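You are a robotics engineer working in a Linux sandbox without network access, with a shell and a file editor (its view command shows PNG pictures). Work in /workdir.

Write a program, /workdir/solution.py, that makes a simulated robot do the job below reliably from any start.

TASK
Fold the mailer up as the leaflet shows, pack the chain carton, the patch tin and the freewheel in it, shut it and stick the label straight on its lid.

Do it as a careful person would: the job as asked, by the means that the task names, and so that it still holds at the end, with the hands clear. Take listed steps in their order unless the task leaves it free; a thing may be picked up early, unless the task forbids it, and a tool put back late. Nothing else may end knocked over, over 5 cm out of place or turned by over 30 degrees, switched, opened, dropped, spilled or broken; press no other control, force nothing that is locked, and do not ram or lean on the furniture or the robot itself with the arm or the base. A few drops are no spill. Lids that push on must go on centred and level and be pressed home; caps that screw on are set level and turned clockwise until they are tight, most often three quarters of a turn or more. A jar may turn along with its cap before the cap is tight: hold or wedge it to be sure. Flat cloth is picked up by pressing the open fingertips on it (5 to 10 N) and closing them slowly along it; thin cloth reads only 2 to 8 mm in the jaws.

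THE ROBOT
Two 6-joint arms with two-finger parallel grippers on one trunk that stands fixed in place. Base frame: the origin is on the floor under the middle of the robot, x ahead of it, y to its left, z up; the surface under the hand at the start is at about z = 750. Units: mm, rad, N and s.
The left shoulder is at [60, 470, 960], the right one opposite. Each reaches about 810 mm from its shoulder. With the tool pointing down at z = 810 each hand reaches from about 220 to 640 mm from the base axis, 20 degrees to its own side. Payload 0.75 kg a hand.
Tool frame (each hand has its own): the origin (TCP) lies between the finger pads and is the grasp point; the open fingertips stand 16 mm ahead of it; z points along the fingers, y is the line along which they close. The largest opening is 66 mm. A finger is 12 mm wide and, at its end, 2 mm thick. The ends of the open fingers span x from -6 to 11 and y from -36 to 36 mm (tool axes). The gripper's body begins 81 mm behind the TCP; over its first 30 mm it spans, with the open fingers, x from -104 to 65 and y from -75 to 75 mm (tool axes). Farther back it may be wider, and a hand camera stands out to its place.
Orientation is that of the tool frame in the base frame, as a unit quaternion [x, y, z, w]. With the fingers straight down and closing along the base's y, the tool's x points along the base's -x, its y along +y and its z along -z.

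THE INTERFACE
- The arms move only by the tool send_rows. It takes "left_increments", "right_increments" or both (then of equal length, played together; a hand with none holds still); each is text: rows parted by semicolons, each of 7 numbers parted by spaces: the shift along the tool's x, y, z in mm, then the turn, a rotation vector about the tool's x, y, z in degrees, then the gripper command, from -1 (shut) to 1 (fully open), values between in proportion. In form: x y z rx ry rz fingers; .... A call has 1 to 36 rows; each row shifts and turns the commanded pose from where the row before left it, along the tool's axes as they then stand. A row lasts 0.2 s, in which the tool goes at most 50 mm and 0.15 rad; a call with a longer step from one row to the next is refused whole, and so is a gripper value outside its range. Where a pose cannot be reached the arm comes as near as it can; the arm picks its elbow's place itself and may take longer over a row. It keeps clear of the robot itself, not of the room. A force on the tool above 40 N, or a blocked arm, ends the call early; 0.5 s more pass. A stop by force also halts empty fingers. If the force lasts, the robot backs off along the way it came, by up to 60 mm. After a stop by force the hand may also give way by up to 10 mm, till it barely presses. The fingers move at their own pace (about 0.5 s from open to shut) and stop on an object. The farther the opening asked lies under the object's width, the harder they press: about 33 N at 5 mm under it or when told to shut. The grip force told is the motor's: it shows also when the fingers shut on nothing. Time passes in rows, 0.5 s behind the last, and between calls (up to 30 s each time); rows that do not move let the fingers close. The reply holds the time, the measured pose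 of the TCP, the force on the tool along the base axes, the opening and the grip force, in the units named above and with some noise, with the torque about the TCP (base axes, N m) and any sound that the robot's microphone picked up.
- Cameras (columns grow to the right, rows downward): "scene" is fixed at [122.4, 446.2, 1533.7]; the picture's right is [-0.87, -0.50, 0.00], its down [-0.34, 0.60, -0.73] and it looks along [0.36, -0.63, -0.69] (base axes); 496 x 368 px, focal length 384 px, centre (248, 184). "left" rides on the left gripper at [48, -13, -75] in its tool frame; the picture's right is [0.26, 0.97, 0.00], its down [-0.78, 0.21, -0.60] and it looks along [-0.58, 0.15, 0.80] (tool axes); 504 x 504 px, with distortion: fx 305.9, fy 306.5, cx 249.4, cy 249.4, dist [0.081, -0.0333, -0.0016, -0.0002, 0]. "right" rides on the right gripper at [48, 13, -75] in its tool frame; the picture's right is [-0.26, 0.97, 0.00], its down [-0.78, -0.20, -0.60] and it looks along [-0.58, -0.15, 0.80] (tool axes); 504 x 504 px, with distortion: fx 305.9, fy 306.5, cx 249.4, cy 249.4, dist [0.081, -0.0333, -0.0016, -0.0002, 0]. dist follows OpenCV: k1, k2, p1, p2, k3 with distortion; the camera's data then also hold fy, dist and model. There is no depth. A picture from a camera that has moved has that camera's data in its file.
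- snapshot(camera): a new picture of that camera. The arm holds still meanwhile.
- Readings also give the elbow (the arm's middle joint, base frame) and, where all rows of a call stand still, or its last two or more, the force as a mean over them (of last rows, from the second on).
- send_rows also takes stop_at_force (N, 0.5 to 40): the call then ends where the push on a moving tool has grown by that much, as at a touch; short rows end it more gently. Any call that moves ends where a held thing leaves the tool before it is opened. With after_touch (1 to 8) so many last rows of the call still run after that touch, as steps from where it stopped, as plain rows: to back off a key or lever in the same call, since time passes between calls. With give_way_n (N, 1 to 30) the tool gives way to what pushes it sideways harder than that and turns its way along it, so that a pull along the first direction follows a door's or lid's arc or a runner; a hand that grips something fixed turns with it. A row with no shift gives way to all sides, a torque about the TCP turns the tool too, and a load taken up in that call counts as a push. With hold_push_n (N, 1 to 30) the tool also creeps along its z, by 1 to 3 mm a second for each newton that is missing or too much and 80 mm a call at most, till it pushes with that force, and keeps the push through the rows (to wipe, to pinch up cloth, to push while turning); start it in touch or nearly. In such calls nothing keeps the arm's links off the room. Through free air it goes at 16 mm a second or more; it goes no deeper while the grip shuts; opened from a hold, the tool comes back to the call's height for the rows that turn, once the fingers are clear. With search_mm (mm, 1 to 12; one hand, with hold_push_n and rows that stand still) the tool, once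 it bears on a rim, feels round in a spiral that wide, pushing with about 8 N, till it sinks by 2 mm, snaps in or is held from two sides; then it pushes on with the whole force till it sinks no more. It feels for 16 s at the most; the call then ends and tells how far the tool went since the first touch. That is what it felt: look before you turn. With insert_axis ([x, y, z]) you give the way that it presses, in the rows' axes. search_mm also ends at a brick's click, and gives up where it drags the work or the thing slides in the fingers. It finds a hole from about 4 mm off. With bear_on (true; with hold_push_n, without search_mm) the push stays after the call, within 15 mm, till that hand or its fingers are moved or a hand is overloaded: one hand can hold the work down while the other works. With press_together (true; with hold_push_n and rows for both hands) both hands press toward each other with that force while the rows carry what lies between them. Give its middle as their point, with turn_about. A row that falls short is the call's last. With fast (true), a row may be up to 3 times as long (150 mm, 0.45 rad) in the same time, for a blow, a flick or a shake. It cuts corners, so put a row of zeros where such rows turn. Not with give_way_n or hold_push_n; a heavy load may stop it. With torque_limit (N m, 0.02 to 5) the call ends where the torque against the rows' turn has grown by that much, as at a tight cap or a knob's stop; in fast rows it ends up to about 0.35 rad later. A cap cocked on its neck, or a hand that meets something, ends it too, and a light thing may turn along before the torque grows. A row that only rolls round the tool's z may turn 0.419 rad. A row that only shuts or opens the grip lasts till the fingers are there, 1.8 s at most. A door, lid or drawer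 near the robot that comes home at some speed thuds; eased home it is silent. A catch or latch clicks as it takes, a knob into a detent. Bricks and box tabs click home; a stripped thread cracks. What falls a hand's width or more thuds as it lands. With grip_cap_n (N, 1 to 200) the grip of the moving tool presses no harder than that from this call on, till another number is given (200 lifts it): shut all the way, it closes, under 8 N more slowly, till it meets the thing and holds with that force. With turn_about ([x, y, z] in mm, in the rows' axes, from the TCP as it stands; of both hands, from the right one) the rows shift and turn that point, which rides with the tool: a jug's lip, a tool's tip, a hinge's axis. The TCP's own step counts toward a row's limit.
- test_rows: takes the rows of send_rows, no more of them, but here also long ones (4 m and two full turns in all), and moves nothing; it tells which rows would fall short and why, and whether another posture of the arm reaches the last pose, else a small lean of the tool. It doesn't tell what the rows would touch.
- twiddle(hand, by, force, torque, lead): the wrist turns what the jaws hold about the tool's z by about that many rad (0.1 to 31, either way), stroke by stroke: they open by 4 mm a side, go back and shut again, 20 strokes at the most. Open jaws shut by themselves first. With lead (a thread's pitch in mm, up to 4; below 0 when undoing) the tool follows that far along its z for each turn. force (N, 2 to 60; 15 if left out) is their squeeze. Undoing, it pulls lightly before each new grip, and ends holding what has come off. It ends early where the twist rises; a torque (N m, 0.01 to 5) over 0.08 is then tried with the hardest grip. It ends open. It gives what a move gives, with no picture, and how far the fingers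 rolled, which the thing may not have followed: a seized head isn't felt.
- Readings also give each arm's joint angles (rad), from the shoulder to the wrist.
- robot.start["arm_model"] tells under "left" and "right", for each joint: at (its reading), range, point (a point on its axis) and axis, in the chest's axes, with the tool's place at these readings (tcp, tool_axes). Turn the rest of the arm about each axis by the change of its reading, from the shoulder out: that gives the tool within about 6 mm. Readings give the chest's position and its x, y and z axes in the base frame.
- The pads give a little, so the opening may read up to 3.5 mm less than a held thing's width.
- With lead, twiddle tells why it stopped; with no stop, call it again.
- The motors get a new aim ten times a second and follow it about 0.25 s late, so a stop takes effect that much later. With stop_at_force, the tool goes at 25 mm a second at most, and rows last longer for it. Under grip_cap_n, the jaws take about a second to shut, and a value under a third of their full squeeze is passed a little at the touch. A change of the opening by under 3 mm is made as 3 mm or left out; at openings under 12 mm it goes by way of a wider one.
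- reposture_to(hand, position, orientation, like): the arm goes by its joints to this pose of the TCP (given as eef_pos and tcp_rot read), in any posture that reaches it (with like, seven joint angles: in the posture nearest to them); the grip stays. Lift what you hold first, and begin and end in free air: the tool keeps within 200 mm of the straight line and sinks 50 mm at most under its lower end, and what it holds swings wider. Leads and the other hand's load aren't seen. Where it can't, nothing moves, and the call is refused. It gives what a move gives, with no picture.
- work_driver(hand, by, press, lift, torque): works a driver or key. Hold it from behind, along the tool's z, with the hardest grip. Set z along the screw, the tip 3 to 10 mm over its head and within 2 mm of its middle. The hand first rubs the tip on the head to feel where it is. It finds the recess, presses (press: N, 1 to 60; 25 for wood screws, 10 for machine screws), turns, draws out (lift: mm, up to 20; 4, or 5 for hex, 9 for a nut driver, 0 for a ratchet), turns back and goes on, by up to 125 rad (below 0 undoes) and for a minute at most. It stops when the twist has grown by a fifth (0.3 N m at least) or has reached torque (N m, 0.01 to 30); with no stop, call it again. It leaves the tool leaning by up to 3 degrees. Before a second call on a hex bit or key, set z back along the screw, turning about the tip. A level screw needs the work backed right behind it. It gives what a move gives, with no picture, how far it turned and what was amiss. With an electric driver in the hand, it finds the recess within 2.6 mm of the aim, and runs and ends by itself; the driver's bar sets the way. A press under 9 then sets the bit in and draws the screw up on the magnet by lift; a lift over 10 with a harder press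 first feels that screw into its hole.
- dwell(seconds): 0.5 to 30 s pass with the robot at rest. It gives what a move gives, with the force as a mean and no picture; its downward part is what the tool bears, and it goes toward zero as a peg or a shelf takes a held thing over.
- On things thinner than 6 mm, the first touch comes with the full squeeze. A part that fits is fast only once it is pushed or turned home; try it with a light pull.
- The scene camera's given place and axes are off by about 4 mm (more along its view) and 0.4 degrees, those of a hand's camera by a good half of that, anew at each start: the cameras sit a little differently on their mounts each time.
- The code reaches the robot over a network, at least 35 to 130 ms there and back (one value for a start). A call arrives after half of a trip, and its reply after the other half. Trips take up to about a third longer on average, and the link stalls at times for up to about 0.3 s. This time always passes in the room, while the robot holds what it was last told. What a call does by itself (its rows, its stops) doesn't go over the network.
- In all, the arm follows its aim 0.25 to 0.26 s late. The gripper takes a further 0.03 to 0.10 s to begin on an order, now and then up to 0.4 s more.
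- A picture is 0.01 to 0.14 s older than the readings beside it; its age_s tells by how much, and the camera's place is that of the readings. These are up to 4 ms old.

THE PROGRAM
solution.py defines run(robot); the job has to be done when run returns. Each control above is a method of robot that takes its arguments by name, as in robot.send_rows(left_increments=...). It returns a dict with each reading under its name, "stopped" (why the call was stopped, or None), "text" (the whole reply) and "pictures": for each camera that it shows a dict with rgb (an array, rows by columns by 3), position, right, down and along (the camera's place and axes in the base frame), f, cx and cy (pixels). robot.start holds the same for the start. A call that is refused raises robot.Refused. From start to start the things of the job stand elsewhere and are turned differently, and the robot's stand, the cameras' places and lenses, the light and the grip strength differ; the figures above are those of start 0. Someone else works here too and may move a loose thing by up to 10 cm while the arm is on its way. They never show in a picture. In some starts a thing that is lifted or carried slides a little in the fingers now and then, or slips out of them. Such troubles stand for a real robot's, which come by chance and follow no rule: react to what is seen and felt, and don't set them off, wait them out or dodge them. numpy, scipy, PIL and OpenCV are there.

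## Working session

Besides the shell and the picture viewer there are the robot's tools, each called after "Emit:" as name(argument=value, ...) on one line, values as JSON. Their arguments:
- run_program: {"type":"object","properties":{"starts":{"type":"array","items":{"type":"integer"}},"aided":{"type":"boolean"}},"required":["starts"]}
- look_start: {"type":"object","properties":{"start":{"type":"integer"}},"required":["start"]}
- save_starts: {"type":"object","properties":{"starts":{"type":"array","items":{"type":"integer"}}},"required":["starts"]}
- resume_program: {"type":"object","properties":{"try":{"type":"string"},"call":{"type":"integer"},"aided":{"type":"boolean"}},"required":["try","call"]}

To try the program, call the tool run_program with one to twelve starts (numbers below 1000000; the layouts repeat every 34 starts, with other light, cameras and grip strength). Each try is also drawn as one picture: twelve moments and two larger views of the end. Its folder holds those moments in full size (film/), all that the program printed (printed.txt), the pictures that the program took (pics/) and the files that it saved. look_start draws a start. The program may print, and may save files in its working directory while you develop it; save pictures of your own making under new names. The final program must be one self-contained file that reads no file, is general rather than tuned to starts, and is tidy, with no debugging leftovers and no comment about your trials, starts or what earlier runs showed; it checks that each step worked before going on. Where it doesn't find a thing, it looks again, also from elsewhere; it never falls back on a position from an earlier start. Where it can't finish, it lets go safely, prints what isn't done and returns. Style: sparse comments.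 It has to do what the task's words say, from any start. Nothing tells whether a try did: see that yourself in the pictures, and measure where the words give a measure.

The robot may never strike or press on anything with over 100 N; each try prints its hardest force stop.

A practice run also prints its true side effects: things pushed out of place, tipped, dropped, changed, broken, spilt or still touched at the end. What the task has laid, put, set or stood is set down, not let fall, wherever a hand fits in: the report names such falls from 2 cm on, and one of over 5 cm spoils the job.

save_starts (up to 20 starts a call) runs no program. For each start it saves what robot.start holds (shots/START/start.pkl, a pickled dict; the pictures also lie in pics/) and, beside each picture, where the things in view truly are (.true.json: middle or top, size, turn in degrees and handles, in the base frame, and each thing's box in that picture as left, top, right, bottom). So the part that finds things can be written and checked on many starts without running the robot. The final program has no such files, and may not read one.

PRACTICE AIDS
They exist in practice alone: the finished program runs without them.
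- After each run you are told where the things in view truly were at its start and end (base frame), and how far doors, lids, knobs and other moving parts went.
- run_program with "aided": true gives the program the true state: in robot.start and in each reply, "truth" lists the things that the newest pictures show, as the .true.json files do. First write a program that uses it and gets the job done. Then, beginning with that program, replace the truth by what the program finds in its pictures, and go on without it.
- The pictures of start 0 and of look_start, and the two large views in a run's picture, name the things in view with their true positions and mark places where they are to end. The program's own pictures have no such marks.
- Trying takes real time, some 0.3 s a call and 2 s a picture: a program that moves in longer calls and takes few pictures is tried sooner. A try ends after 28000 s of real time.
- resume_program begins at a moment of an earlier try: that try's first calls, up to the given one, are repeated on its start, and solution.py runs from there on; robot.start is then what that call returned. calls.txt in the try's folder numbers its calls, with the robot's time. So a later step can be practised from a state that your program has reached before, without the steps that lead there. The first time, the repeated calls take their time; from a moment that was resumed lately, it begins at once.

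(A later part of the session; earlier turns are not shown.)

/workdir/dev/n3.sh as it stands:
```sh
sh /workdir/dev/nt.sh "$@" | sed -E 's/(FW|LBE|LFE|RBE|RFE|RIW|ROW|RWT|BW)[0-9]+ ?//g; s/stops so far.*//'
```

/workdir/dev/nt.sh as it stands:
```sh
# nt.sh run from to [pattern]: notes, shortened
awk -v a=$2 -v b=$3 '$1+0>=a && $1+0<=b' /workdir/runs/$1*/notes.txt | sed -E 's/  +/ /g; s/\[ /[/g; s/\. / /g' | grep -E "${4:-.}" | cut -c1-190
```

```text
truly, at the end (base frame, mm): mailer middle [370.0, -41.0, 751.0], turned -88.0 degrees; label middle [376.0, -60.0, 814.0], turned -87.0 degrees; mailer right wall top middle [373.0, -131.0, 815.0], turned to 85.9 degrees (shut 90.0, open 0.0); mailer right outer wall middle [373.0, -135.0, 783.0], turned to 89.6 degrees (shut 90.0, open 0.0); mailer right lid wing middle [374.0, -123.0, 789.0], turned to 89.0 degrees (shut 90.0, open 0.0); mailer right inner wall middle [373.0, -127.0, 784.0], turned to 93.4 degrees (shut 90.0, open 0.0); mailer left wall top middle [368.0, 49.0, 815.0], turned to 82.1 degrees (shut 90.0, open 0.0); mailer lid middle [371.0, -41.0, 812.0], turned to 91.5 degrees (shut 90.0, open 0.0); mailer left outer wall middle [367.0, 52.0, 783.0], turned to 89.6 degrees (shut 90.0, open 0.0); mailer left inner wall middle [368.0, 45.0, 784.0], turned to 97.2 degrees (shut 90.0, open 0.0); mailer front wall middle [314.0, -43.0, 783.0], turned to 89.4 degrees (shut 90.0, open 0.0); mailer tuck flap middle [317.0, -43.0, 782.0], turned to 88.1 degrees (shut 90.0, open 0.0); mailer back wall middle [426.0, -39.0, 783.0], turned to 90.9 degrees (shut 90.0, open 0.0); label feeder middle [515.0, -462.0, 787.0], turned -128.0 degrees; mailer leaflet middle [785.0, -122.0, 883.0], turned -92.0 degrees
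truly, parts that move: mailer left inner wall turns from 90 (shut) to 0 (open) degrees: 0 at the start, 0 to 110.2 on the way, 97.2 at the end; mailer left wall top turns from 90 (shut) to 0 (open) degrees: 0 at the start, -0.1 to 98.6 on the way, 82.1 at the end; mailer left outer wall turns from 90 (shut) to 0 (open) degrees: -0 at the start, -0.4 to 90.4 on the way, 89.6 at the end; mailer back wall turns from 90 (shut) to 0 (open) degrees: -0 at the start, -0.1 to 92.4 on the way, 90.9 at the end; mailer front wall turns from 90 (shut) to 0 (open) degrees: 0 at the start, 0 to 152.5 on the way, 89.4 at the end; mailer left front ear turns from 90 (shut) to 0 (open) degrees: -0 at the start, -51.3 to 151 on the way, 89.5 at the end; mailer left back ear turns from 90 (shut) to 0 (open) degrees: 0 at the start, 0 to 172 on the way, 89.5 at the end; mailer right outer wall turns from 90 (shut) to 0 (open) degrees: -0 at the start, -0.1 to 90.9 on the way, 89.6 at the end
!! 33 lay_out (): the patch tin is no longer where it was
END 530 1406.5 [370 -41 751 y-88 t0] BW91 FW89 LIW97 LOW90 LWT82 L92 RIW93 RLW89 ROW90 RWT86 TF88

start 106: the program ran to its end; ended at 1344 s after 498 calls; force stops 0; side effects: none; picture: runs/105_start106/film.png
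truly, at the start (base frame, mm): mailer middle [312.0, -130.0, 751.0], turned -68.0 degrees; chain carton middle [549.0, 129.0, 759.0], turned -4.0 degrees; mailer inside top [316.0, -129.0, 753.0], turned -68.0 degrees; patch tin middle [452.0, 244.0, 758.0], turned -100.0 degrees; freewheel middle [339.0, 257.0, 758.0], turned 132.0 degrees; label middle [544.0, -439.0, 825.0], turned -117.0 degrees; mailer front wall middle [231.0, -162.0, 751.0], turned to 0.0 degrees (shut 90.0, open 0.0); mailer back wall middle [394.0, -98.0, 751.0], turned to -0.0 degrees (shut 90.0, open 0.0); mailer right outer wall middle [358.0, -246.0, 751.0], turned to -0.0 degrees (shut 90.0, open 0.0); mailer right front ear middle [274.0, -269.0, 751.0], turned to -0.0 degrees (shut 90.0, open 0.0); mailer right back ear middle [435.0, -205.0, 751.0], turned to 0.0 degrees (shut 90.0, open 0.0); mailer left inner wall middle [241.0, 51.0, 751.0], turned to 0.0 degrees (shut 90.0, open 0.0); mailer right wall top middle [371.0, -279.0, 751.0], turned to 0.0 degrees (shut 90.0, open 0.0); mailer left wall top middle [253.0, 19.0, 751.0], turned to 0.0 degrees (shut 90.0, open 0.0); mailer left outer wall middle [266.0, -14.0, 751.0], turned to -0.0 degrees (shut 90.0, open 0.0); mailer left front ear middle [189.0, -55.0, 751.0], turned to -0.0 degrees (shut 90.0, open 0.0)
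truly, at the end (base frame, mm): label middle [375.0, -62.0, 814.0], turned -89.0 degrees; mailer right wall top middle [367.0, -126.0, 814.0], turned to 92.2 degrees (shut 90.0, open 0.0); mailer right outer wall middle [367.0, -130.0, 783.0], turned to 89.6 degrees (shut 90.0, open 0.0); mailer right lid wing middle [368.0, -119.0, 789.0], turned to 89.0 degrees (shut 90.0, open 0.0); mailer right inner wall middle [367.0, -123.0, 783.0], turned to 87.2 degrees (shut 90.0, open 0.0); mailer left wall top middle [366.0, 54.0, 814.0], turned to 93.4 degrees (shut 90.0, open 0.0); mailer left outer wall middle [366.0, 57.0, 783.0], turned to 89.6 degrees (shut 90.0, open 0.0); mailer lid middle [367.0, -36.0, 812.0], turned to 91.5 degrees (shut 90.0, open 0.0); mailer left inner wall middle [366.0, 50.0, 783.0], turned to 85.9 degrees (shut 90.0, open 0.0); mailer left lid wing middle [368.0, 42.0, 789.0], turned to 98.5 degrees (shut 90.0, open 0.0); mailer front wall middle [310.0, -36.0, 783.0], turned to 89.4 degrees (shut 90.0, open 0.0); mailer tuck flap middle [313.0, -36.0, 782.0], turned to 88.1 degrees (shut 90.0, open 0.0); mailer back wall middle [423.0, -36.0, 783.0], turned to 90.9 degrees (shut 90.0, open 0.0); label feeder middle [580.0, -457.0, 787.0], turned -117.0 degrees; mailer leaflet middle [770.0, -126.0, 883.0], turned -90.0 degrees
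truly, parts that move: mailer front wall turns from 90 (shut) to 0 (open) degrees: 0 at the start, 0 to 152.4 on the way, 89.4 at the end; mailer back wall turns from 90 (shut) to 0 (open) degrees: -0 at the start, -0.1 to 92.5 on the way, 90.9 at the end; mailer right outer wall turns from 90 (shut) to 0 (open) degrees: -0 at the start, -0.1 to 91 on the way, 89.6 at the end; mailer right front ear turns from 90 (shut) to 0 (open) degrees: -0 at the start, -49.8 to 153.5 on the way, 89.5 at the end; mailer right back ear turns from 90 (shut) to 0 (open) degrees: 0 at the start, -0.2 to 172 on the way, 89.8 at the end; mailer left inner wall turns from 90 (shut) to 0 (open) degrees: 0 at the start, -0.1 to 110.4 on the way, 85.9 at the end; mailer right wall top turns from 90 (shut) to 0 (open) degrees: 0 at the start, -0.8 to 98 on the way, 92.2 at the end; mailer left wall top turns from 90 (shut) to 0 (open) degrees: 0 at the start, -1 to 98.2 on the way, 93.4 at the end
END 498 1344.2 [368 -34 751 y-90 t0] BW91 FW89 LIW86 LLW98 LOW90 LWT93 L92 RIW87 RLW89 ROW90 RWT92 TF88

start 107: the program ran to its end; ended at 1335 s after 492 calls; force stops 0; side effects: none; picture: runs/105_start107/film.png
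truly, at the start (base frame, mm): mailer middle [263.0, -184.0, 751.0], turned -101.0 degrees; chain carton middle [583.0, 156.0, 759.0], turned -55.0 degrees; mailer inside top [267.0, -185.0, 753.0], turned -101.0 degrees; patch tin middle [458.0, 130.0, 758.0], turned -125.0 degrees; freewheel middle [241.0, 92.0, 758.0], turned 60.0 degrees; label middle [386.0, -462.0, 825.0], turned -100.0 degrees; mailer left inner wall middle [300.0, 6.0, 751.0], turned to 0.0 degrees (shut 90.0, open 0.0); mailer left wall top middle [293.0, -27.0, 751.0], turned to 0.0 degrees (shut 90.0, open 0.0); mailer left outer wall middle [286.0, -62.0, 751.0], turned to -0.0 degrees (shut 90.0, open 0.0); mailer left back ear middle [370.0, -88.0, 751.0], turned to 0.0 degrees (shut 90.0, open 0.0); mailer left front ear middle [199.0, -55.0, 751.0], turned to -0.0 degrees (shut 90.0, open 0.0); mailer left lid wing middle [454.0, -114.0, 751.0], turned to 0.0 degrees (shut 90.0, open 0.0); mailer back wall middle [349.0, -201.0, 751.0], turned to -0.0 degrees (shut 90.0, open 0.0); mailer right back ear middle [326.0, -314.0, 751.0], turned to 0.0 degrees (shut 90.0, open 0.0); mailer lid middle [434.0, -218.0, 751.0], turned to -0.0 degrees (shut 90.0, open 0.0); mailer right lid wing middle [414.0, -321.0, 751.0], turned to 0.0 degrees (shut 90.0, open 0.0)
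truly, at the end (base frame, mm): label middle [366.0, -55.0, 814.0], turned -92.0 degrees; mailer right wall top middle [363.0, -124.0, 815.0], turned to 86.8 degrees (shut 90.0, open 0.0); mailer right outer wall middle [363.0, -127.0, 783.0], turned to 89.6 degrees (shut 90.0, open 0.0); mailer right lid wing middle [364.0, -116.0, 789.0], turned to 89.0 degrees (shut 90.0, open 0.0); mailer right inner wall middle [363.0, -120.0, 784.0], turned to 92.6 degrees (shut 90.0, open 0.0); mailer left wall top middle [367.0, 57.0, 815.0], turned to 83.7 degrees (shut 90.0, open 0.0); mailer left outer wall middle [367.0, 60.0, 783.0], turned to 89.6 degrees (shut 90.0, open 0.0); mailer left inner wall middle [367.0, 53.0, 784.0], turned to 95.6 degrees (shut 90.0, open 0.0); mailer lid middle [366.0, -33.0, 812.0], turned to 91.5 degrees (shut 90.0, open 0.0); label feeder middle [427.0, -470.0, 787.0], turned -100.0 degrees; mailer tuck flap middle [311.0, -32.0, 782.0], turned to 88.1 degrees (shut 90.0, open 0.0); mailer front wall middle [308.0, -32.0, 783.0], turned to 89.4 degrees (shut 90.0, open 0.0); mailer back wall middle [421.0, -35.0, 783.0], turned to 90.9 degrees (shut 90.0, open 0.0); mailer leaflet middle [721.0, -198.0, 883.0], turned -98.0 degrees
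truly, parts that move: mailer left inner wall turns from 90 (shut) to 0 (open) degrees: 0 at the start, 0 to 108.1 on the way, 95.6 at the end; mailer left wall top turns from 90 (shut) to 0 (open) degrees: 0 at the start, -0.4 to 98.4 on the way, 83.7 at the end; mailer left outer wall turns from 90 (shut) to 0 (open) degrees: -0 at the start, -0 to 90.4 on the way, 89.6 at the end; mailer left back ear turns from 90 (shut) to 0 (open) degrees: 0 at the start, 0 to 172 on the way, 89.5 at the end; mailer left front ear turns from 90 (shut) to 0 (open) degrees: -0 at the start, -50.9 to 153.8 on the way, 89.5 at the end; mailer left lid wing turns from 90 (shut) to 0 (open) degrees: 0 at the start, -1.1 to 164.7 on the way, 98.3 at the end; mailer back wall turns from 90 (shut) to 0 (open) degrees: -0 at the start, -0 to 91.2 on the way, 90.9 at the end; mailer right back ear turns from 90 (shut) to 0 (open) degrees: 0 at the start, -0.1 to 172 on the way, 89.5 at the end
!! 183 overfold_front (): the front has sprung back
END 492 1334.9 [365 -33 751 y-91 t0] BW91 FW89 LIW96 LOW90 LWT84 L92 RIW93 RLW89 ROW90 RWT87 TF88

start 108: the program ran to its end; ended at 1482 s after 579 calls; force stops 0; side effects: spares box flap is still touched; picture: runs/105_start108/film.png
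truly, at the start (base frame, mm): mailer middle [386.0, -155.0, 751.0], turned -93.0 degrees; chain carton middle [546.0, 124.0, 759.0], turned -148.0 degrees; mailer inside top [390.0, -155.0, 753.0], turned -93.0 degrees; patch tin middle [636.0, 250.0, 758.0], turned 63.0 degrees; freewheel middle [388.0, 163.0, 758.0], turned -174.0 degrees; label middle [401.0, -515.0, 825.0], turned -99.0 degrees; mailer left inner wall middle [396.0, 39.0, 751.0], turned to 0.0 degrees (shut 90.0, open 0.0); mailer left wall top middle [394.0, 5.0, 751.0], turned to 0.0 degrees (shut 90.0, open 0.0); mailer left front ear middle [305.0, -36.0, 751.0], turned to -0.0 degrees (shut 90.0, open 0.0); mailer left outer wall middle [392.0, -30.0, 751.0], turned to -0.0 degrees (shut 90.0, open 0.0); mailer right outer wall middle [379.0, -280.0, 751.0], turned to -0.0 degrees (shut 90.0, open 0.0); mailer right front ear middle [293.0, -265.0, 751.0], turned to -0.0 degrees (shut 90.0, open 0.0); mailer right wall top middle [377.0, -315.0, 751.0], turned to 0.0 degrees (shut 90.0, open 0.0); mailer front wall middle [298.0, -150.0, 751.0], turned to 0.0 degrees (shut 90.0, open 0.0); mailer left back ear middle [478.0, -45.0, 751.0], turned to 0.0 degrees (shut 90.0, open 0.0); mailer right inner wall middle [376.0, -349.0, 751.0], turned to 0.0 degrees (shut 90.0, open 0.0)
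truly, at the end (base frame, mm): mailer middle [383.0, -74.0, 751.0], turned -101.0 degrees; chain carton middle [378.0, -73.0, 779.0], turned 79.0 degrees; mailer inside top [387.0, -75.0, 753.0], turned -101.0 degrees; patch tin middle [391.0, -43.0, 761.0], turned -12.0 degrees; freewheel middle [374.0, -116.0, 761.0], turned -27.0 degrees; label middle [401.0, -515.0, 825.0], turned -99.0 degrees; mailer tuck flap middle [339.0, -65.0, 891.0], turned to 60.7 degrees (shut 90.0, open 0.0); mailer lid middle [401.0, -77.0, 856.0], turned to 40.3 degrees (shut 90.0, open 0.0); mailer left lid wing middle [399.0, 3.0, 841.0], turned to 98.6 degrees (shut 90.0, open 0.0); mailer right lid wing middle [368.0, -155.0, 841.0], turned to 87.7 degrees (shut 90.0, open 0.0); mailer left wall top middle [400.0, 15.0, 814.0], turned to 92.7 degrees (shut 90.0, open 0.0); mailer front wall middle [327.0, -63.0, 783.0], turned to 89.8 degrees (shut 90.0, open 0.0); mailer left outer wall middle [400.0, 18.0, 783.0], turned to 89.6 degrees (shut 90.0, open 0.0); mailer right wall top middle [366.0, -162.0, 814.0], turned to 90.5 degrees (shut 90.0, open 0.0); mailer back wall middle [438.0, -84.0, 783.0], turned to 91.2 degrees (shut 90.0, open 0.0); mailer right inner wall middle [366.0, -159.0, 783.0], turned to 88.8 degrees (shut 90.0, open 0.0)
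truly, parts that move: mailer left inner wall turns from 90 (shut) to 0 (open) degrees: 0 at the start, 0 to 110.5 on the way, 86.6 at the end; mailer left wall top turns from 90 (shut) to 0 (open) degrees: 0 at the start, -0.1 to 93.9 on the way, 92.7 at the end; mailer left front ear turns from 90 (shut) to 0 (open) degrees: -0 at the start, -61.6 to 151.9 on the way, 89.5 at the end; mailer left outer wall turns from 90 (shut) to 0 (open) degrees: -0 at the start, -0 to 90.4 on the way, 89.6 at the end; mailer right outer wall turns from 90 (shut) to 0 (open) degrees: -0 at the start, -0 to 91 on the way, 89.5 at the end; mailer right front ear turns from 90 (shut) to 0 (open) degrees: -0 at the start, -60.8 to 151.2 on the way, 89.5 at the end; mailer right wall top turns from 90 (shut) to 0 (open) degrees: 0 at the start, -1.1 to 98.1 on the way, 90.5 at the end; mailer front wall turns from 90 (shut) to 0 (open) degrees: 0 at the start, -0.1 to 155.6 on the way, 89.8 at the end
!! 50 lay_out (): the chain carton has slipped out
!! 326 pack ('patch tin',): the patch tin had to be drawn nearer
!! 347 pack ('patch tin',): the patch tin had to be drawn nearer
!! 477 shut (): the left hand cannot reach [457. -38. 797.] [ 0.7  1.2  0.5  0.7  1.3 -1.1]
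!! 527 shut (): the left hand cannot reach [475.   4. 798.] [ 0.7  1.2  0.5  0.7  1.4 -1.2]
!! 577 shut (): the left hand cannot reach [490.  26. 799.] [ 0.6  1.3  0.3  0.6  1.5 -1.2]
!! 579 shut (): the left hand cannot reach [508.  76. 876.] [ 0.5  1.2  0.3  0.7  1.7 -1.2]
FAILED 579 the left hand cannot reach [508.  76. 876.] [ 0.5  1.2  0.3  0.7  1.7 -1.2] ['close', 'work', 'back_off']
END 579 1481.6 [383 -74 751 y-101 t0] BW91 FW90 LFE90 LIW87 LLW99 LOW90 LWT93 L40 RLW88 RWT90 TF61

start 109: the program ran to its end; ended at 1375 s after 502 calls; force stops 0; side effects: none; picture: runs/105_start109/film.png
truly, at the start (base frame, mm): mailer middle [320.0, -212.0, 751.0], turned -122.0 degrees; chain carton middle [524.0, 204.0, 759.0], turned 116.0 degrees; mailer inside top [323.0, -214.0, 753.0], turned -122.0 degrees; patch tin middle [577.0, -25.0, 758.0], turned -35.0 degrees; freewheel middle [402.0, 127.0, 758.0], turned 2.0 degrees; label middle [458.0, -502.0, 825.0], turned -123.0 degrees; mailer left inner wall middle [424.0, -48.0, 751.0], turned to 0.0 degrees (shut 90.0, open 0.0); mailer left front ear middle [308.0, -69.0, 751.0], turned to -0.0 degrees (shut 90.0, open 0.0); mailer left wall top middle [405.0, -77.0, 751.0], turned to 0.0 degrees (shut 90.0, open 0.0); mailer left outer wall middle [387.0, -106.0, 751.0], turned to -0.0 degrees (shut 90.0, open 0.0); mailer right lid wing middle [412.0, -394.0, 751.0], turned to 0.0 degrees (shut 90.0, open 0.0); mailer lid middle [468.0, -305.0, 751.0], turned to -0.0 degrees (shut 90.0, open 0.0); mailer right back ear middle [332.0, -355.0, 751.0], turned to 0.0 degrees (shut 90.0, open 0.0); mailer back wall middle [395.0, -259.0, 751.0], turned to -0.0 degrees (shut 90.0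, open 0.0); mailer left back ear middle [455.0, -161.0, 751.0], turned to 0.0 degrees (shut 90.0, open 0.0); mailer front wall middle [246.0, -165.0, 751.0], turned to 0.0 degrees (shut 90.0, open 0.0)
truly, at the end (base frame, mm): mailer middle [362.0, -43.0, 751.0], turned -90.0 degrees; label middle [365.0, -62.0, 814.0], turned -89.0 degrees; mailer right wall top middle [362.0, -134.0, 814.0], turned to 91.8 degrees (shut 90.0, open 0.0); mailer right outer wall middle [362.0, -137.0, 783.0], turned to 89.6 degrees (shut 90.0, open 0.0); mailer right lid wing middle [363.0, -126.0, 789.0], turned to 89.0 degrees (shut 90.0, open 0.0); mailer right inner wall middle [362.0, -130.0, 783.0], turned to 87.5 degrees (shut 90.0, open 0.0); mailer left wall top middle [361.0, 47.0, 815.0], turned to 86.9 degrees (shut 90.0, open 0.0); mailer lid middle [362.0, -43.0, 812.0], turned to 91.5 degrees (shut 90.0, open 0.0); mailer left outer wall middle [361.0, 50.0, 783.0], turned to 89.6 degrees (shut 90.0, open 0.0); mailer tuck flap middle [308.0, -44.0, 782.0], turned to 88.1 degrees (shut 90.0, open 0.0); mailer front wall middle [305.0, -44.0, 783.0], turned to 89.4 degrees (shut 90.0, open 0.0); mailer left inner wall middle [361.0, 43.0, 784.0], turned to 92.4 degrees (shut 90.0, open 0.0); mailer back wall middle [418.0, -43.0, 783.0], turned to 90.9 degrees (shut 90.0, open 0.0); label feeder middle [494.0, -524.0, 787.0], turned -123.0 degrees; mailer leaflet middle [760.0, -268.0, 883.0], turned -98.0 degrees
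truly, parts that move: mailer left inner wall turns from 90 (shut) to 0 (open) degrees: 0 at the start, 0 to 110.1 on the way, 92.4 at the end; mailer left front ear turns from 90 (shut) to 0 (open) degrees: -0 at the start, -59.2 to 152.4 on the way, 89.5 at the end; mailer left wall top turns from 90 (shut) to 0 (open) degrees: 0 at the start, -0.1 to 98.3 on the way, 86.9 at the end; mailer left outer wall turns from 90 (shut) to 0 (open) degrees: -0 at the start, -0.1 to 90.4 on the way, 89.6 at the end; mailer right lid wing turns from 90 (shut) to 0 (open) degrees: 0 at the start, -4.5 to 108.6 on the way, 89 at the end; mailer lid turns from 90 (shut) to 0 (open) degrees: -0 at the start, -31.2 to 91.5 on the way, 91.5 at the end; mailer right back ear turns from 90 (shut) to 0 (open) degrees: 0 at the start, -0.1 to 172 on the way, 89.5 at the end; mailer back wall turns from 90 (shut) to 0 (open) degrees: -0 at the start, -0.1 to 92.4 on the way, 90.9 at the end
END 502 1374.5 [362 -43 751 y-90 t0] BW91 FW89 LIW92 LOW90 LWT87 L92 RIW88 RLW89 ROW90 RWT92 TF88

start 110: the program ran to its end; ended at 821 s after 287 calls; force stops 1, the hardest at 41 N; side effects: none; picture: runs/105_start110/film.png
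truly, at the start (base frame, mm): mailer middle [315.0, -92.0, 751.0], turned -117.0 degrees; chain carton middle [488.0, 200.0, 759.0], turned 58.0 degrees; mailer inside top [318.0, -94.0, 753.0], turned -117.0 degrees; patch tin middle [517.0, 66.0, 758.0], turned -30.0 degrees; freewheel middle [320.0, 163.0, 758.0], turned -63.0 degrees; label middle [340.0, -441.0, 825.0], turned -107.0 degrees; mailer left wall top middle [386.0, 51.0, 751.0], turned to 0.0 degrees (shut 90.0, open 0.0); mailer left inner wall middle [402.0, 81.0, 751.0], turned to 0.0 degrees (shut 90.0, open 0.0); mailer left front ear middle [289.0, 49.0, 751.0], turned to -0.0 degrees (shut 90.0, open 0.0); mailer left outer wall middle [371.0, 20.0, 751.0], turned to -0.0 degrees (shut 90.0, open 0.0); mailer right back ear middle [341.0, -234.0, 751.0], turned to 0.0 degrees (shut 90.0, open 0.0); mailer back wall middle [393.0, -132.0, 751.0], turned to -0.0 degrees (shut 90.0, open 0.0); mailer left back ear middle [444.0, -28.0, 751.0], turned to 0.0 degrees (shut 90.0, open 0.0); mailer right lid wing middle [424.0, -265.0, 751.0], turned to 0.0 degrees (shut 90.0, open 0.0); mailer lid middle [471.0, -170.0, 751.0], turned to -0.0 degrees (shut 90.0, open 0.0); mailer right outer wall middle [259.0, -204.0, 751.0], turned to -0.0 degrees (shut 90.0, open 0.0)
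truly, at the end (base frame, mm): mailer middle [361.0, -19.0, 789.0], turned -90.0 degrees; chain carton middle [488.0, 200.0, 759.0], turned 58.0 degrees; patch tin middle [506.0, 304.0, 758.0], turned 0.0 degrees; freewheel middle [601.0, 285.0, 758.0], turned -119.0 degrees; label middle [340.0, -441.0, 825.0], turned -107.0 degrees; mailer right wall top middle [396.0, -151.0, 828.0], turned to 48.8 degrees (shut 90.0, open 0.0); mailer left inner wall middle [360.0, 175.0, 790.0], turned to 0.0 degrees (shut 90.0, open 0.0); mailer right inner wall middle [404.0, -121.0, 837.0], turned to 64.4 degrees (shut 90.0, open 0.0); mailer right outer wall middle [378.0, -132.0, 807.0], turned to 50.9 degrees (shut 90.0, open 0.0); mailer right front ear middle [357.0, -108.0, 837.0], turned to 92.5 degrees (shut 90.0, open 0.0); mailer left wall top middle [361.0, 141.0, 790.0], turned to -0.0 degrees (shut 90.0, open 0.0); mailer left outer wall middle [361.0, 106.0, 789.0], turned to 0.2 degrees (shut 90.0, open 0.0); mailer left front ear middle [356.0, 70.0, 838.0], turned to 91.1 degrees (shut 90.0, open 0.0); mailer right back ear middle [434.0, -104.0, 776.0], turned to 101.4 degrees (shut 90.0, open 0.0); label feeder middle [379.0, -453.0, 787.0], turned -107.0 degrees; mailer front wall middle [336.0, -19.0, 852.0], turned to 82.5 degrees (shut 90.0, open 0.0)
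truly, parts that move: mailer left wall top turns from 90 (shut) to 0 (open) degrees: 0 at the start, -0.1 to 0 on the way, -0 at the end; mailer left inner wall turns from 90 (shut) to 0 (open) degrees: 0 at the start, 0 to 0.1 on the way, 0 at the end; mailer left front ear turns from 90 (shut) to 0 (open) degrees: -0 at the start, -45.4 to 152.9 on the way, 91.1 at the end; mailer left outer wall turns from 90 (shut) to 0 (open) degrees: -0 at the start, -0 to 0.8 on the way, 0.2 at the end; mailer right back ear turns from 90 (shut) to 0 (open) degrees: 0 at the start, -0.1 to 171.9 on the way, 101.4 at the end; mailer back wall turns from 90 (shut) to 0 (open) degrees: -0 at the start, -0 to 89.6 on the way, 89.6 at the end; mailer left back ear turns from 90 (shut) to 0 (open) degrees: 0 at the start, 0 to 172 on the way, 93 at the end; mailer right lid wing turns from 90 (shut) to 0 (open) degrees: 0 at the start, -5.3 to 0.5 on the way, -1.2 at the end
!! 254 roll_right_side (): stopped in row 14 (right hand): the force on the tool passed its limit at 41 N (the readings are from after the stop); the commanded pose is now the measured one
!! 265 roll_right_side (): the mailer is not to be seen
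!! 276 roll_right_side (): the mailer is not to be seen
!! 287 roll_right_side (): the mailer is not to be seen
FAILED 287 the mailer is not to be seen ['fold', 'work', 'look_again']
END 287 808.4 [361 -19 789 y-90 t41] FW82 LFE91 RBE101 RFE92 RIW64 ROW51 RWT49

start 111: the program ran to its end; ended at 1392 s after 505 calls; force stops 0; side effects: none; picture: runs/105_start111/film.png
truly, at the start (base frame, mm): mailer middle [317.0, -195.0, 751.0], turned -67.0 degrees; chain carton middle [437.0, 179.0, 759.0], turned 87.0 degrees; mailer inside top [320.0, -193.0, 753.0], turned -67.0 degrees; patch tin middle [600.0, 212.0, 758.0], turned 48.0 degrees; freewheel middle [271.0, 243.0, 758.0], turned 180.0 degrees; label middle [492.0, -417.0, 825.0], turned -124.0 degrees; mailer back wall middle [398.0, -160.0, 751.0], turned to -0.0 degrees (shut 90.0, open 0.0); mailer left outer wall middle [268.0, -79.0, 751.0], turned to -0.0 degrees (shut 90.0, open 0.0); mailer front wall middle [236.0, -229.0, 751.0], turned to 0.0 degrees (shut 90.0, open 0.0); mailer left back ear middle [352.0, -55.0, 751.0], turned to 0.0 degrees (shut 90.0, open 0.0); mailer left front ear middle [192.0, -122.0, 751.0], turned to -0.0 degrees (shut 90.0, open 0.0); mailer left wall top middle [255.0, -47.0, 751.0], turned to 0.0 degrees (shut 90.0, open 0.0); mailer left inner wall middle [242.0, -16.0, 751.0], turned to 0.0 degrees (shut 90.0, open 0.0); mailer right outer wall middle [365.0, -310.0, 751.0], turned to -0.0 degrees (shut 90.0, open 0.0); mailer right back ear middle [441.0, -267.0, 751.0], turned to 0.0 degrees (shut 90.0, open 0.0); mailer lid middle [478.0, -127.0, 751.0], turned to -0.0 degrees (shut 90.0, open 0.0)
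truly, at the end (base frame, mm): mailer middle [370.0, -40.0, 751.0], turned -90.0 degrees; label middle [371.0, -61.0, 814.0], turned -90.0 degrees; mailer right wall top middle [369.0, -130.0, 814.0], turned to 90.8 degrees (shut 90.0, open 0.0); mailer right outer wall middle [369.0, -133.0, 783.0], turned to 89.6 degrees (shut 90.0, open 0.0); mailer right lid wing middle [370.0, -122.0, 789.0], turned to 89.0 degrees (shut 90.0, open 0.0); mailer right inner wall middle [369.0, -126.0, 783.0], turned to 88.6 degrees (shut 90.0, open 0.0); mailer left wall top middle [370.0, 50.0, 814.0], turned to 90.5 degrees (shut 90.0, open 0.0); mailer lid middle [370.0, -40.0, 812.0], turned to 91.5 degrees (shut 90.0, open 0.0); mailer left outer wall middle [370.0, 54.0, 783.0], turned to 89.6 degrees (shut 90.0, open 0.0); mailer left inner wall middle [370.0, 46.0, 783.0], turned to 88.9 degrees (shut 90.0, open 0.0); mailer front wall middle [313.0, -40.0, 783.0], turned to 89.4 degrees (shut 90.0, open 0.0); mailer tuck flap middle [316.0, -40.0, 782.0], turned to 88.1 degrees (shut 90.0, open 0.0); mailer left lid wing middle [371.0, 40.0, 789.0], turned to 94.1 degrees (shut 90.0, open 0.0); mailer back wall middle [426.0, -40.0, 783.0], turned to 90.9 degrees (shut 90.0, open 0.0); label feeder middle [525.0, -440.0, 787.0], turned -124.0 degrees
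truly, parts that move: mailer back wall turns from 90 (shut) to 0 (open) degrees: -0 at the start, -0 to 92.2 on the way, 90.9 at the end; mailer left outer wall turns from 90 (shut) to 0 (open) degrees: -0 at the start, -0 to 90.4 on the way, 89.6 at the end; mailer front wall turns from 90 (shut) to 0 (open) degrees: 0 at the start, 0 to 147.7 on the way, 89.4 at the end; mailer left back ear turns from 90 (shut) to 0 (open) degrees: 0 at the start, -0.1 to 172 on the way, 89.5 at the end; mailer left front ear turns from 90 (shut) to 0 (open) degrees: -0 at the start, -44.4 to 151.1 on the way, 89.5 at the end; mailer left wall top turns from 90 (shut) to 0 (open) degrees: 0 at the start, -0.1 to 98.2 on the way, 90.5 at the end; mailer left inner wall turns from 90 (shut) to 0 (open) degrees: 0 at the start, 0 to 109.6 on the way, 88.9 at the end; mailer right outer wall turns from 90 (shut) to 0 (open) degrees: -0 at the start, -0 to 90.9 on the way, 89.6 at the end
!! 33 lay_out (): the chain carton is no longer where it was
END 505 1392.3 [370 -39 751 y-90 t0] BW91 FW89 LIW89 LLW94 LOW90 LWT90 L92 RIW89 RLW89 ROW90 RWT91 TF88
```

```bash
cd /workdir && sh dev/n3.sh 105_start102 395 445 | sed -E 's/(LIW|LOW|LWT)[0-9]+ ?//g'; echo; sh dev/n3.sh 105_start108 435 480 | sed -E 's/(LIW|LOW|LWT)[0-9]+ ?//g'; echo; sh dev/nt.sh 105_start110 205 256
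```

```text
397 down 0 l [1.2 -2.6 23.4] e[1.2 -0.6 -0.2] F[5 4 7] w52 [358 -35 751 y-91 t0] 
403 == t1057 v2 s0.20 err [1.5 -2 0.8] LT-7 | [358 -35 751 y-91 t0] L-29 
406 pinch r [67.6 131.3 190 ] e[1.6 1.4 1.2] F[6 -9 4] w2 [358 -35 751 y-90 t0] L-31 TF2 
407 guide r [66.3 11.7 192.7] e[0.3 0.1 1.4] F[2 2 6] w2 [361 -33 751 y-89 t0] L10 TF48 
410 == t1073 v1 s0.17 err [1 -0.5 0 ] | [361 -33 751 y-89 t0] L10 TF48 
412 wing l [-62.7 45.7 121.4] e[-2 2.3 -2.6] F[-8 -8 4] w62 [361 -33 751 y-89 t0] LLW129 L10 TF48 
413 wing l [-46.9 41 124.4] e[-1.9 1 -5.6] F[-4 -4 -3] w16 [363 -33 751 y-90 t0] LLW162 L11 TF47 
420 == t1107 v1 s0.19 err [1 0.5 0.5] | [363 -33 751 y-90 t0] LLW98 L11 TF47 
423 pinch l [-70.1 11.7 188.9] e[-4.1 4.1 -1.3] F[-14 -8 5] w2 [365 -34 752 y-90 t0] LLW98 L11 TF48 
428 == t1123 v1 s0.25 err [0 -1.5 0.5] LT-7 LI+8 | [367 -38 752 y-91 t0] LLW98 L13 TF45 
430 wing r [78.8 33 118.1] e[1.7 -0.6 -1.4] F[5 -7 4] w63 [369 -39 752 y-92 t0] LLW98 L14 RLW103 TF43 
431 wings in r [78.2 15.3 92.4] e[1.1 -0.3 -1.5] F[1 2 3] w63 [372 -44 751 y-92 t0] LLW98 L38 RLW110 TF76 
436 == t1142 v1 s0.28 err [0 -1.5 0.3] LT-7 LI+8 LW-9 | [372 -44 751 y-92 t0] LLW98 L39 RLW88 TF75 
437 guide l [-67.2 -43.3 103.7] e[-1.2 2.7 -1.4] F[-5 -5 6] w2 [376 -52 751 y-93 t0] LLW98 L52 RLW88 TF94 
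439 astride r [-11.7 -25.8 108.5] e[0.3 0.2 -1.6] F[-2 1 5] w52 [376 -52 751 y-93 t0] LLW98 L52 RLW88 TF95 
441 free l [-155.4 -45.4 102.6] e[0.6 0.6 -2.5] F[3 6 -7] w10 [376 -52 751 y-93 t0] LLW98 L54 RLW88 TF85 

438 == t1140 v2 s0.21 err [1 -2 0.8] LT-7 RT-5 RI+5 | [353 -36 751 y-91 t0] L-29 
441 pinch r [67.1 130 191.8] e[1.1 0.7 2.7] F[4 -9 1] w2 [353 -36 751 y-91 t0] L-29 
442 guide r [66.8 10.4 193.8] e[0.8 -1.2 2.5] F[-1 1 6] w2 [354 -35 751 y-90 t0] L8 TF49 
445 == t1157 v1 s0.19 err [1 0.5 0.5] RT-5 RI+5 | [354 -35 751 y-90 t0] L8 TF49 
447 wing l [-61.3 44.9 123.2] e[-0.6 0.5 -1.6] F[-7 -8 5] w62 [354 -35 751 y-90 t0] LLW124 L8 TF50 
448 wing l [-45.3 41.8 127.5] e[-0.3 0.6 -2.8] F[-5 -5 -2] w17 [355 -35 751 y-90 t0] LLW160 L8 TF49 
455 == t1191 v1 s0.21 err [0 1.5 0 ] RT-5 RI+5 | [355 -35 751 y-90 t0] LLW97 L8 TF49 
458 pinch l [-69.2 12.8 189.8] e[-3.2 4.3 0.9] F[-13 -6 6] w2 [358 -37 752 y-90 t0] LLW97 L9 TF50 
463 == t1206 v1 s0.25 err [0 -1.5 0 ] LT-7 LI+8 RT-5 | [360 -40 752 y-91 t0] LLW97 L12 TF49 
465 wing r [78 33 119.4] e[1 -1.6 -1 ] F[6 -8 4] w62 [362 -42 751 y-93 t0] LLW97 L14 RLW105 TF46 
466 wings in r [78.6 13.9 93 ] e[1.6 -1.6 -0.9] F[0 1 2] w62 [365 -47 752 y-93 t0] LLW97 L38 RLW112 TF76 
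471 == t1227 v1 s0.27 err [-1.5 -2 0 ] LT-7 LI+8 LW-8 | [365 -47 751 y-92 t0] LLW97 L38 RLW87 TF75 
472 guide l [-66.8 -44.1 104.4] e[-0.7 1.9 -0.7] F[-4 -4 6] w2 [366 -56 751 y-94 t0] LLW97 L50 RLW88 TF95 
474 astride r [-11.5 -24.2 109.1] e[0.5 1.7 -1 ] F[-5 2 4] w51 [366 -57 751 y-94 t0] LLW97 L50 RLW88 TF96 
476 free l [-154.9 -45.4 104.9] e[1.1 0.6 -0.2] F[4 5 -7] w10 [366 -57 751 y-94 t0] LLW97 L51 RLW88 TF92 

206 closed r [198.1 -13.4 4.5] e[2.5 1.6 1.2] F[13 -7 10] w53 [358 -24 751 y-90 t0] FW88 LBE102 LFE91 RFE92 
207 pried r [182.5 -13.6 47.3] e[3.7 1.4 -1 ] F[11 -5 -1] w53 [358 -24 751 y-90 t0] FW88 LBE102 LFE91 RFE92 RIW28 RWT14 
209 side r [202.3 -14.9 15.7] e[0.1 0.1 -1.6] F[0 1 4] w58 [358 -24 751 y-90 t0] FW88 LBE102 LFE91 RIW9 
210 swung r [129.6 -13.7 118.8] e[1.4 1.3 0.4] F[1 -2 -6] w58 [358 -24 751 y-90 t0] FW88 LBE102 LFE91 RFE92 RIW21 ROW47 RWT9 
211 side r [65.6 -13.2 61.5] e[9.3 3.4 -3.6] F[17 -8 6] w60 [358 -24 751 y-90 t0] FW88 LBE102 LFE91 RFE108 RIW11 ROW91 
217 == t613 v2 s0.21 err [-1 -3 0.] RB+5 RI-5 | [359 -25 751 y-90 t0] LFE91 RBE99 RFE93 RIW11 ROW48 
221 pinched l [-99.1 94.9 33.4] e[-0.9 0.7 -1 ] F[14 16 1] w2 [359 -26 751 y-90 t0] FW88 LBE76 RBE99 RFE84 ROW44 
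222 turned l [-99.5 59.5 50.6] e[-1.3 1.6 -0.9] F[9 7 -2] w2 [359 -25 751 y-90 t0] FW88 LBE76 LFE91 RBE99 RFE84 ROW44 
224 free l [-97.8 68.6 51.2] e[0.5 0.3 1.1] F[-8 -7 2] w44 [358 -25 751 y-89 t0] BW17 FW88 LBE82 LFE91 RBE99 RFE84 ROW44 
225 pinched l [-100.2 81.6 47.6] e[-1.8 2.1 4 ] F[-4 -6 1] w2 [359 -25 752 y-90 t0] BW18 FW88 LBE76 RBE99 RFE84 ROW44 
226 turned l [-99.9 42.9 50.9] e[-1.5 1.7 4 ] F[6 4 2] w2 [359 -25 751 y-90 t0] FW88 LBE77 LFE91 RBE99 RFE84 ROW44 
228 free l [-99.2 50.7 48.6] e[-0.8 -0.4 -0.6] F[-9 -7 1] w44 [359 -25 751 y-90 t0] BW26 FW88 LBE82 LFE91 RBE99 RFE84 ROW44 
229 pinched l [-92.5 69.8 45.1] e[-1.3 1.6 -0.8] F[-15 -15 1] w2 [359 -25 751 y-90 t0] BW25 FW88 LBE89 LFE91 RBE99 RFE84 ROW44 
230 turned l [-93.7 33.6 40.3] e[-2.4 1.7 0.1] F[11 7 0] w2 [359 -25 751 y-90 t0] BW72 FW88 LBE87 LFE91 RBE99 RFE84 ROW44 
231 stop l [-93.1 24.4 31.6] e[-1.9 3.6 1.2] F[5 6 18] w2 [359 -25 751 y-90 t0] BW86 FW88 LBE88 LFE91 RBE99 RFE84 ROW44 
232 eased l [-93 25.8 33.3] e[0.2 -1.3 -1 ] F[-4 -3 0] w2 [359 -25 751 y-90 t0] BW83 FW88 LBE88 LFE90 RBE99 RFE84 ROW44 
236 == t676 v1 s0.25 err [0 1 0.5] RI-5 | [360 -26 753 y-90 t1] BW82 FW87 LBE88 LFE90 RIW11 
238 upright r [133.2 -0.3 86.9] e[1.6 1.2 1.7] F[7 -3 3] w56 [361 -26 754 y-90 t1] LBE88 LFE90 RBE99 RFE88 RIW14 ROW83 RWT4 
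240 curl r [105.7 -0.7 72.4] e[-1.1 0.7 4.1] F[11 -7 10] w56 [359 -24 751 y-90 t0] LBE90 LFE90 RBE99 RFE92 RIW50 RLW-5 ROW90 RWT20 
242 curl r [103.6 -1 57.6] e[-0.2 0.4 0.6] F[-2 0 7] w56 [359 -24 751 y-90 t0] LBE89 LFE90 RBE99 RFE93 RIW48 ROW89 RWT71 
244 curl r [87.8 0.6 40.7] e[-2.1 2.3 3.5] F[3 -1 4] w53 [359 -24 751 y-90 t0] LBE89 LFE90 RBE94 RFE90 RIW49 ROW88 RWT85 
246 squeezed r [89.6 -1.4 21.1] e[0 0 0.] F[-2 2 1] w14 [359 -23 752 y-90 t0] LBE89 LFE90 RBE90 RFE90 RIW107 ROW90 RWT70 stopped in row 9 (right hand): the held thing left the tool; the comm
247 low r [87.7 -2.3 17.4] e[-0.3 1.8 3.4] F[6 -3 10] w8 [359 -22 751 y-91 t0] LBE90 LFE90 RBE90 RFE90 RIW111 ROW90 RWT69 
248 low r [86.3 -2.8 14.1] e[-1.8 1.2 4.1] F[3 -2 10] w8 [360 -20 751 y-91 t0] LBE91 LFE90 RBE90 RFE90 RIW111 ROW90 RWT69 
249 push r [86.3 -2.8 13.8] e[-1.7 1.2 3.8] F[-1 4 28] w8 [360 -20 751 y-91 t0] LBE90 LFE90 RBE90 RFE90 RIW110 ROW90 RWT71 
252 push r [88.5 -4.1 68.1] e[0.4 -0.1 0.1] F[-5 6 28] w0 [358 -21 752 y-91 t0] LBE90 LFE90 RBE90 RFE90 RIW108 ROW90 RWT70 
```

```bash
cd /workdir && for r in runs/105_*; do echo $r; grep -E "^[0-9]+ (squeezed|low|push)" $r/notes.txt | sed -E 's/  +/ /g; s/\[ /[/g; s/\. / /g; s/(FW|LBE|LFE|RBE|RFE|BW|RLW|LLW)-?[0-9]+ ?//g; s/\[[0-9]+ -?[0-9]+ 75[0-9] y-?[0-9]+ t[0-9]+\]//; s/stop.*//; s/ e\[[^]]*\]//' | awk '{ if ($3=="l") gsub(/R(IW|OW|WT)[0-9]+ ?/,""); else gsub(/L(IW|OW|WT)[0-9]+ ?/,""); print}' | awk 'BEGIN{c=0} {if ($2=="squeezed") c=0; if (c<1) print; if ($0 ~ /click, click/) c=1}' | cut -c1-100; done | head -120
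```

```text
runs/105_start100
267 squeezed r [88 -2.1 20.3] F[-2 3 0] w14  RIW108 ROW90 RWT70 
268 low r [87.4 -3.8 14.3] F[-2 2 9] w8  RIW110 ROW90 RWT70 
269 low r [88.3 -4.2 10.8] F[1 0 8] w8  RIW109 ROW90 RWT71 
270 push r [88.4 -3.9 10.3] F[-5 6 30] w8  RIW106 ROW90 RWT74 
273 push r [87.8 -3.7 67.6] F[-8 8 26] w0  RIW90 ROW90 RWT90 heard: click, click
304 squeezed l [-86.4 -1 22.8] F[9 5 -1] w16  LIW95 LOW89 
305 low l [-88.1 0.4 21.6] F[-1 0 18] w8  LIW111 LOW90 
306 low l [-88.7 -1.2 12.3] F[-3 -2 9] w8  LIW109 LOW90 
307 push l [-88.9 -1 10.9] F[9 5 32] w8  LIW100 LOW90 heard: click, click
runs/105_start101
233 squeezed r [89.9 1 22.9] F[-4 3 1] w14  RIW109 ROW90 RWT69 
234 low r [89.1 -5.2 13.5] F[-3 2 7] w8  RIW111 ROW90 RWT70 
235 low r [88.9 -5.3 12.4] F[2 -1 11] w8  RIW109 ROW90 RWT71 
236 push r [88.7 -5.1 11.5] F[-6 6 28] w8  RIW104 ROW90 RWT76 
239 push r [88.3 -4.9 67.1] F[-3 5 25] w0  RIW90 ROW90 RWT90 heard: click, click
270 squeezed l [-87.8 -1.1 23.8] F[5 3 0] w14  LIW107 LOW90 LWT70 
271 low l [-89.2 -3.9 15.4] F[0 0 8] w8  LIW111 LOW90 LWT69 
272 low l [-88.9 -2.9 15.2] F[-8 -3 9] w8  LIW111 LOW90 LWT69 
273 push l [-89.2 -2.9 14.6] F[-4 0 27] w8  LIW107 LOW90 LWT74 
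276 push l [-88.8 -3.7 67.9] F[4 6 22] w0  LIW92 LOW90 LWT87 heard: click, click
runs/105_start102
262 squeezed r [88.3 -1.2 20.9] F[-7 5 -4] w15  RIW99 ROW89 RWT74 
263 low r [89.6 0.4 19.8] F[2 -2 14] w8  RIW109 ROW90 RWT71 
264 low r [90.6 -1.1 12.8] F[0 -1 11] w8  RIW107 ROW90 RWT73 
265 push r [90.8 -1.1 12.4] F[-5 4 29] w8  RIW103 ROW90 RWT77 
268 push r [91.3 -1.3 68.4] F[-3 5 26] w0  RIW92 ROW90 RWT88 
299 squeezed l [-89 -0.4 20.9] F[0 2 -3] w15  LIW99 LOW90 LWT73 
300 low l [-90.3 1.9 19.7] F[-3 -2 17] w8  LIW110 LOW90 LWT70 
301 low l [-90.7 0.1 11.9] F[-6 -2 9] w8  LIW110 LOW90 LWT70 
302 push l [-90.6 0.2 11 ] F[8 6 31] w8  LIW105 LOW90 LWT76 
305 push l [-88.9 -1.1 66.4] F[2 4 22] w0  LIW87 LOW90 LWT93 
runs/105_start103
249 squeezed r [86.2 -1.4 19.4] F[-7 5 -2] w16  RIW98 ROW89 RWT74 
250 low r [87.3 -0.4 19.3] F[4 -4 16] w8  RIW109 ROW90 RWT71 
251 low r [89.7 -2.4 9.3] F[0 -1 13] w8  RIW101 ROW90 RWT79 
252 push r [89.9 -2.1 9.3] F[-4 3 32] w8  RIW100 ROW90 RWT81 heard: click, click 
283 squeezed l [-84.4 -3 22.3] F[11 6 -3] w16  LIW95 LOW89 LWT76 
284 low l [-87.4 -2.3 20.4] F[-3 -3 13] w8  LIW111 LOW90 LWT69 
285 low l [-88.6 -4.6 10.4] F[4 0 8] w8  LIW110 LOW90 LWT70 
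286 push l [-88.7 -4.5 10.1] F[3 1 26] w8  LIW107 LOW90 LWT73 
289 push l [-91.4 -2 66.6] F[7 5 28] w0  LIW99 LOW90 LWT80 heard: click, click 
runs/105_start104
237 squeezed r [87.6 0.6 20.9] F[-9 5 -2] w15  RIW98 ROW89 RWT74 
238 low r [88.6 1.8 19.2] F[2 -2 12] w8  RIW109 ROW90 RWT71 
239 low r [88.7 1.1 15.5] F[4 -3 15] w8  RIW110 ROW90 RWT71 
240 push r [89 1.5 14.9] F[-4 3 33] w8  RIW104 ROW90 RWT77 
243 push r [89.4 1 67.3] F[-3 3 26] w0  RIW90 ROW90 RWT89 heard: click, click
274 squeezed l [-88 0.9 21.2] F[5 3 0] w15  LIW103 LOW90 LWT71 
275 low l [-89.3 -3.8 14.8] F[0 1 9] w8  LIW111 LOW90 LWT69 
276 low l [-88.3 -4.4 14.1] F[-4 -2 11] w8  LIW111 LOW90 LWT69 
277 push l [-89 -3.6 13.5] F[4 5 31] w8  LIW104 LOW90 LWT76 
280 push l [-87.5 -4.7 67.1] F[10 8 23] w0  LIW87 LOW90 LWT93 heard: click, click
runs/105_start105
269 squeezed r [85.1 1.1 22.1] F[-8 5 -3] w15  RIW98 ROW89 RWT74 
270 low r [87.6 1.2 19.8] F[-2 0 17] w8  RIW110 ROW90 RWT70 
271 low r [89.1 -0.1 11.1] F[-1 0 11] w8  RIW109 ROW90 RWT71 
272 push r [89.6 0.4 10.9] F[-5 6 27] w8  RIW105 ROW90 RWT76 
275 push r [91 0.9 67.6] F[-9 10 29] w0  RIW94 ROW90 RWT86 
306 squeezed l [-86.1 -1.5 24.6] F[10 5 -3] w16  LIW93 LOW89 LWT77 
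307 low l [-88.1 1 22.8] F[-2 -2 15] w8  LIW110 LOW90 LWT70 
308 low l [-88.2 0.4 20 ] F[-1 -2 14] w8  LIW106 LOW90 LWT74 
309 push l [-88.4 0.7 19 ] F[2 2 33] w8  LIW100 LOW90 LWT81 heard: click, click
runs/105_start106
270 squeezed r [88.8 1.8 21.4] F[-8 7 -2] w15  RIW100 ROW89 RWT73 
271 low r [89.9 1.7 20.3] F[4 -4 13] w8  RIW111 ROW90 RWT69 
272 low r [90.7 1.7 12.7] F[3 -2 11] w8  RIW111 ROW90 RWT69 
273 push r [91 1.9 12.2] F[-3 5 28] w8  RIW106 ROW90 RWT74 
276 push r [90.2 1 68.5] F[-4 6 26] w0  RIW87 ROW90 RWT93 
307 squeezed l [-89.6 2.1 22.5] F[5 5 -1] w16  LIW96 LOW90 LWT74 
308 low l [-91.6 3.4 21.4] F[-6 -1 17] w8  LIW110 LOW90 LWT70 
309 low l [-91.7 0.9 11.9] F[-6 -3 13] w8  LIW110 LOW90 LWT70 
310 push l [-92 1 10.5] F[0 2 27] w8  LIW100 LOW90 LWT80 heard: click, click
runs/105_start107
267 squeezed r [86.5 -2.6 20.4] F[-10 5 -4] w15  RIW100 ROW89 RWT73 
268 low r [87.9 -1.9 17 ] F[-4 1 13] w8  RIW105 ROW90 RWT76 
269 low r [87.7 -1.2 16 ] F[1 -2 16] w8  RIW101 ROW90 RWT80 
270 push r [87.8 -1.1 14.8] F[-4 3 35] w8  RIW98 ROW90 RWT82 heard: click, click
301 squeezed l [-84.2 -2.2 21.5] F[12 6 -4] w16  LIW96 LOW89 LWT76 
302 low l [-87 -0.6 20.9] F[-5 -6 15] w8  LIW108 LOW90 LWT72 
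303 low l [-86.8 0.2 17 ] F[-3 -3 15] w8  LIW101 LOW90 LWT80 
304 push l [-87.1 0.4 16.9] F[-3 -2 33] w8  LIW99 LOW90 LWT82 heard: click, click
runs/105_start108
255 squeezed r [88.9 0.1 21 ] F[-4 4 -4] w16  RIW98 ROW89 RWT74 
256 low r [89.9 1 20.9] F[8 -6 15] w8  RIW110 ROW90 RWT70 
257 low r [90.7 0 12.6] F[-1 0 13] w8  RIW110 ROW90 RWT70 
258 push r [91 0.2 12.3] F[-1 2 28] w8  RIW106 ROW90 RWT74 
261 push r [91.5 0.1 68.2] F[-6 6 27] w0  RIW89 ROW90 RWT91 
292 squeezed l [-89.3 -1 21.5] F[7 5 -1] w17  LIW95 LOW90 
293 low l [-91.7 1.1 21.3] F[-4 -2 17] w8  LIW110 LOW90 
294 low l [-91.4 0.9 16.2] F[-1 -1 17] w8  LIW105 LOW90 
295 push l [-91.5 0.8 15.9] F[3 4 32] w8  LIW102 LOW90 
298 push l [-89.1 -2.8 66.6] F[6 5 27] w0  LIW85 LOW90 
runs/105_start109
259 squeezed r [87.5 -1.9 21.2] F[-2 2 -3] w18  RIW91 ROW89 RWT78 
260 low r [90.6 -1.4 18.7] F[0 0 14] w8  RIW110 ROW90 RWT70 
261 low r [92.7 -3.5 10.1] F[4 -4 7] w8  RIW101 ROW90 RWT79 
262 push r [92.9 -3.1 10 ] F[1 0 31] w8  RIW100 ROW90 RWT81 heard: click, click
311 squeezed l [-84.9 -2.8 23.8] F[10 4 -5] w17  LIW89 LOW89 LWT80 
312 low l [-88.1 -0.5 22.2] F[0 -2 15] w8  LIW110 LOW90 LWT70 
313 low l [-89.5 -2.7 13 ] F[-2 -3 9] w8  LIW110 LOW90 LWT70 
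314 push l [-89.6 -2.7 11.7] F[6 3 28] w8  LIW100 LOW90 LWT80 heard: click, click
runs/105_start110
246 squeezed r [89.6 -1.4 21.1] F[-2 2 1] w14  RIW107 ROW90 RWT70 
247 low r [87.7 -2.3 17.4] F[6 -3 10] w8  RIW111 ROW90 RWT69 
248 low r [86.3 -2.8 14.1] F[3 -2 10] w8  RIW111 ROW90 RWT69 
249 push r [86.3 -2.8 13.8] F[-1 4 28] w8  RIW110 ROW90 RWT71 
252 push r [88.5 -4.1 68.1] F[-5 6 28] w0  RIW108 ROW90 RWT70 
runs/105_start111
262 squeezed r [88.4 0 21.8] F[-6 5 -3] w16  RIW97 ROW89 RWT75 
263 low r [89.6 1.5 20.1] F[4 -3 13] w8  RIW110 ROW90 RWT70 
264 low r [89.4 1.7 17.9] F[9 -7 16] w8  RIW100 ROW90 RWT80 heard: click, click
299 squeezed l [-86.3 -1.9 22.7] F[8 5 -2] w20  LIW79 LOW89 LWT87 
300 low l [-86.7 -1.8 22.2] F[-1 -1 15] w19  LIW87 LOW90 LWT80 
301 low l [-90.7 -0.2 15.9] F[-8 -4 14] w8  LIW110 LOW90 LWT70 
302 push l [-90.9 -0.6 13.5] F[0 3 29] w8  LIW99 LOW90 LWT81 heard: click, click
```

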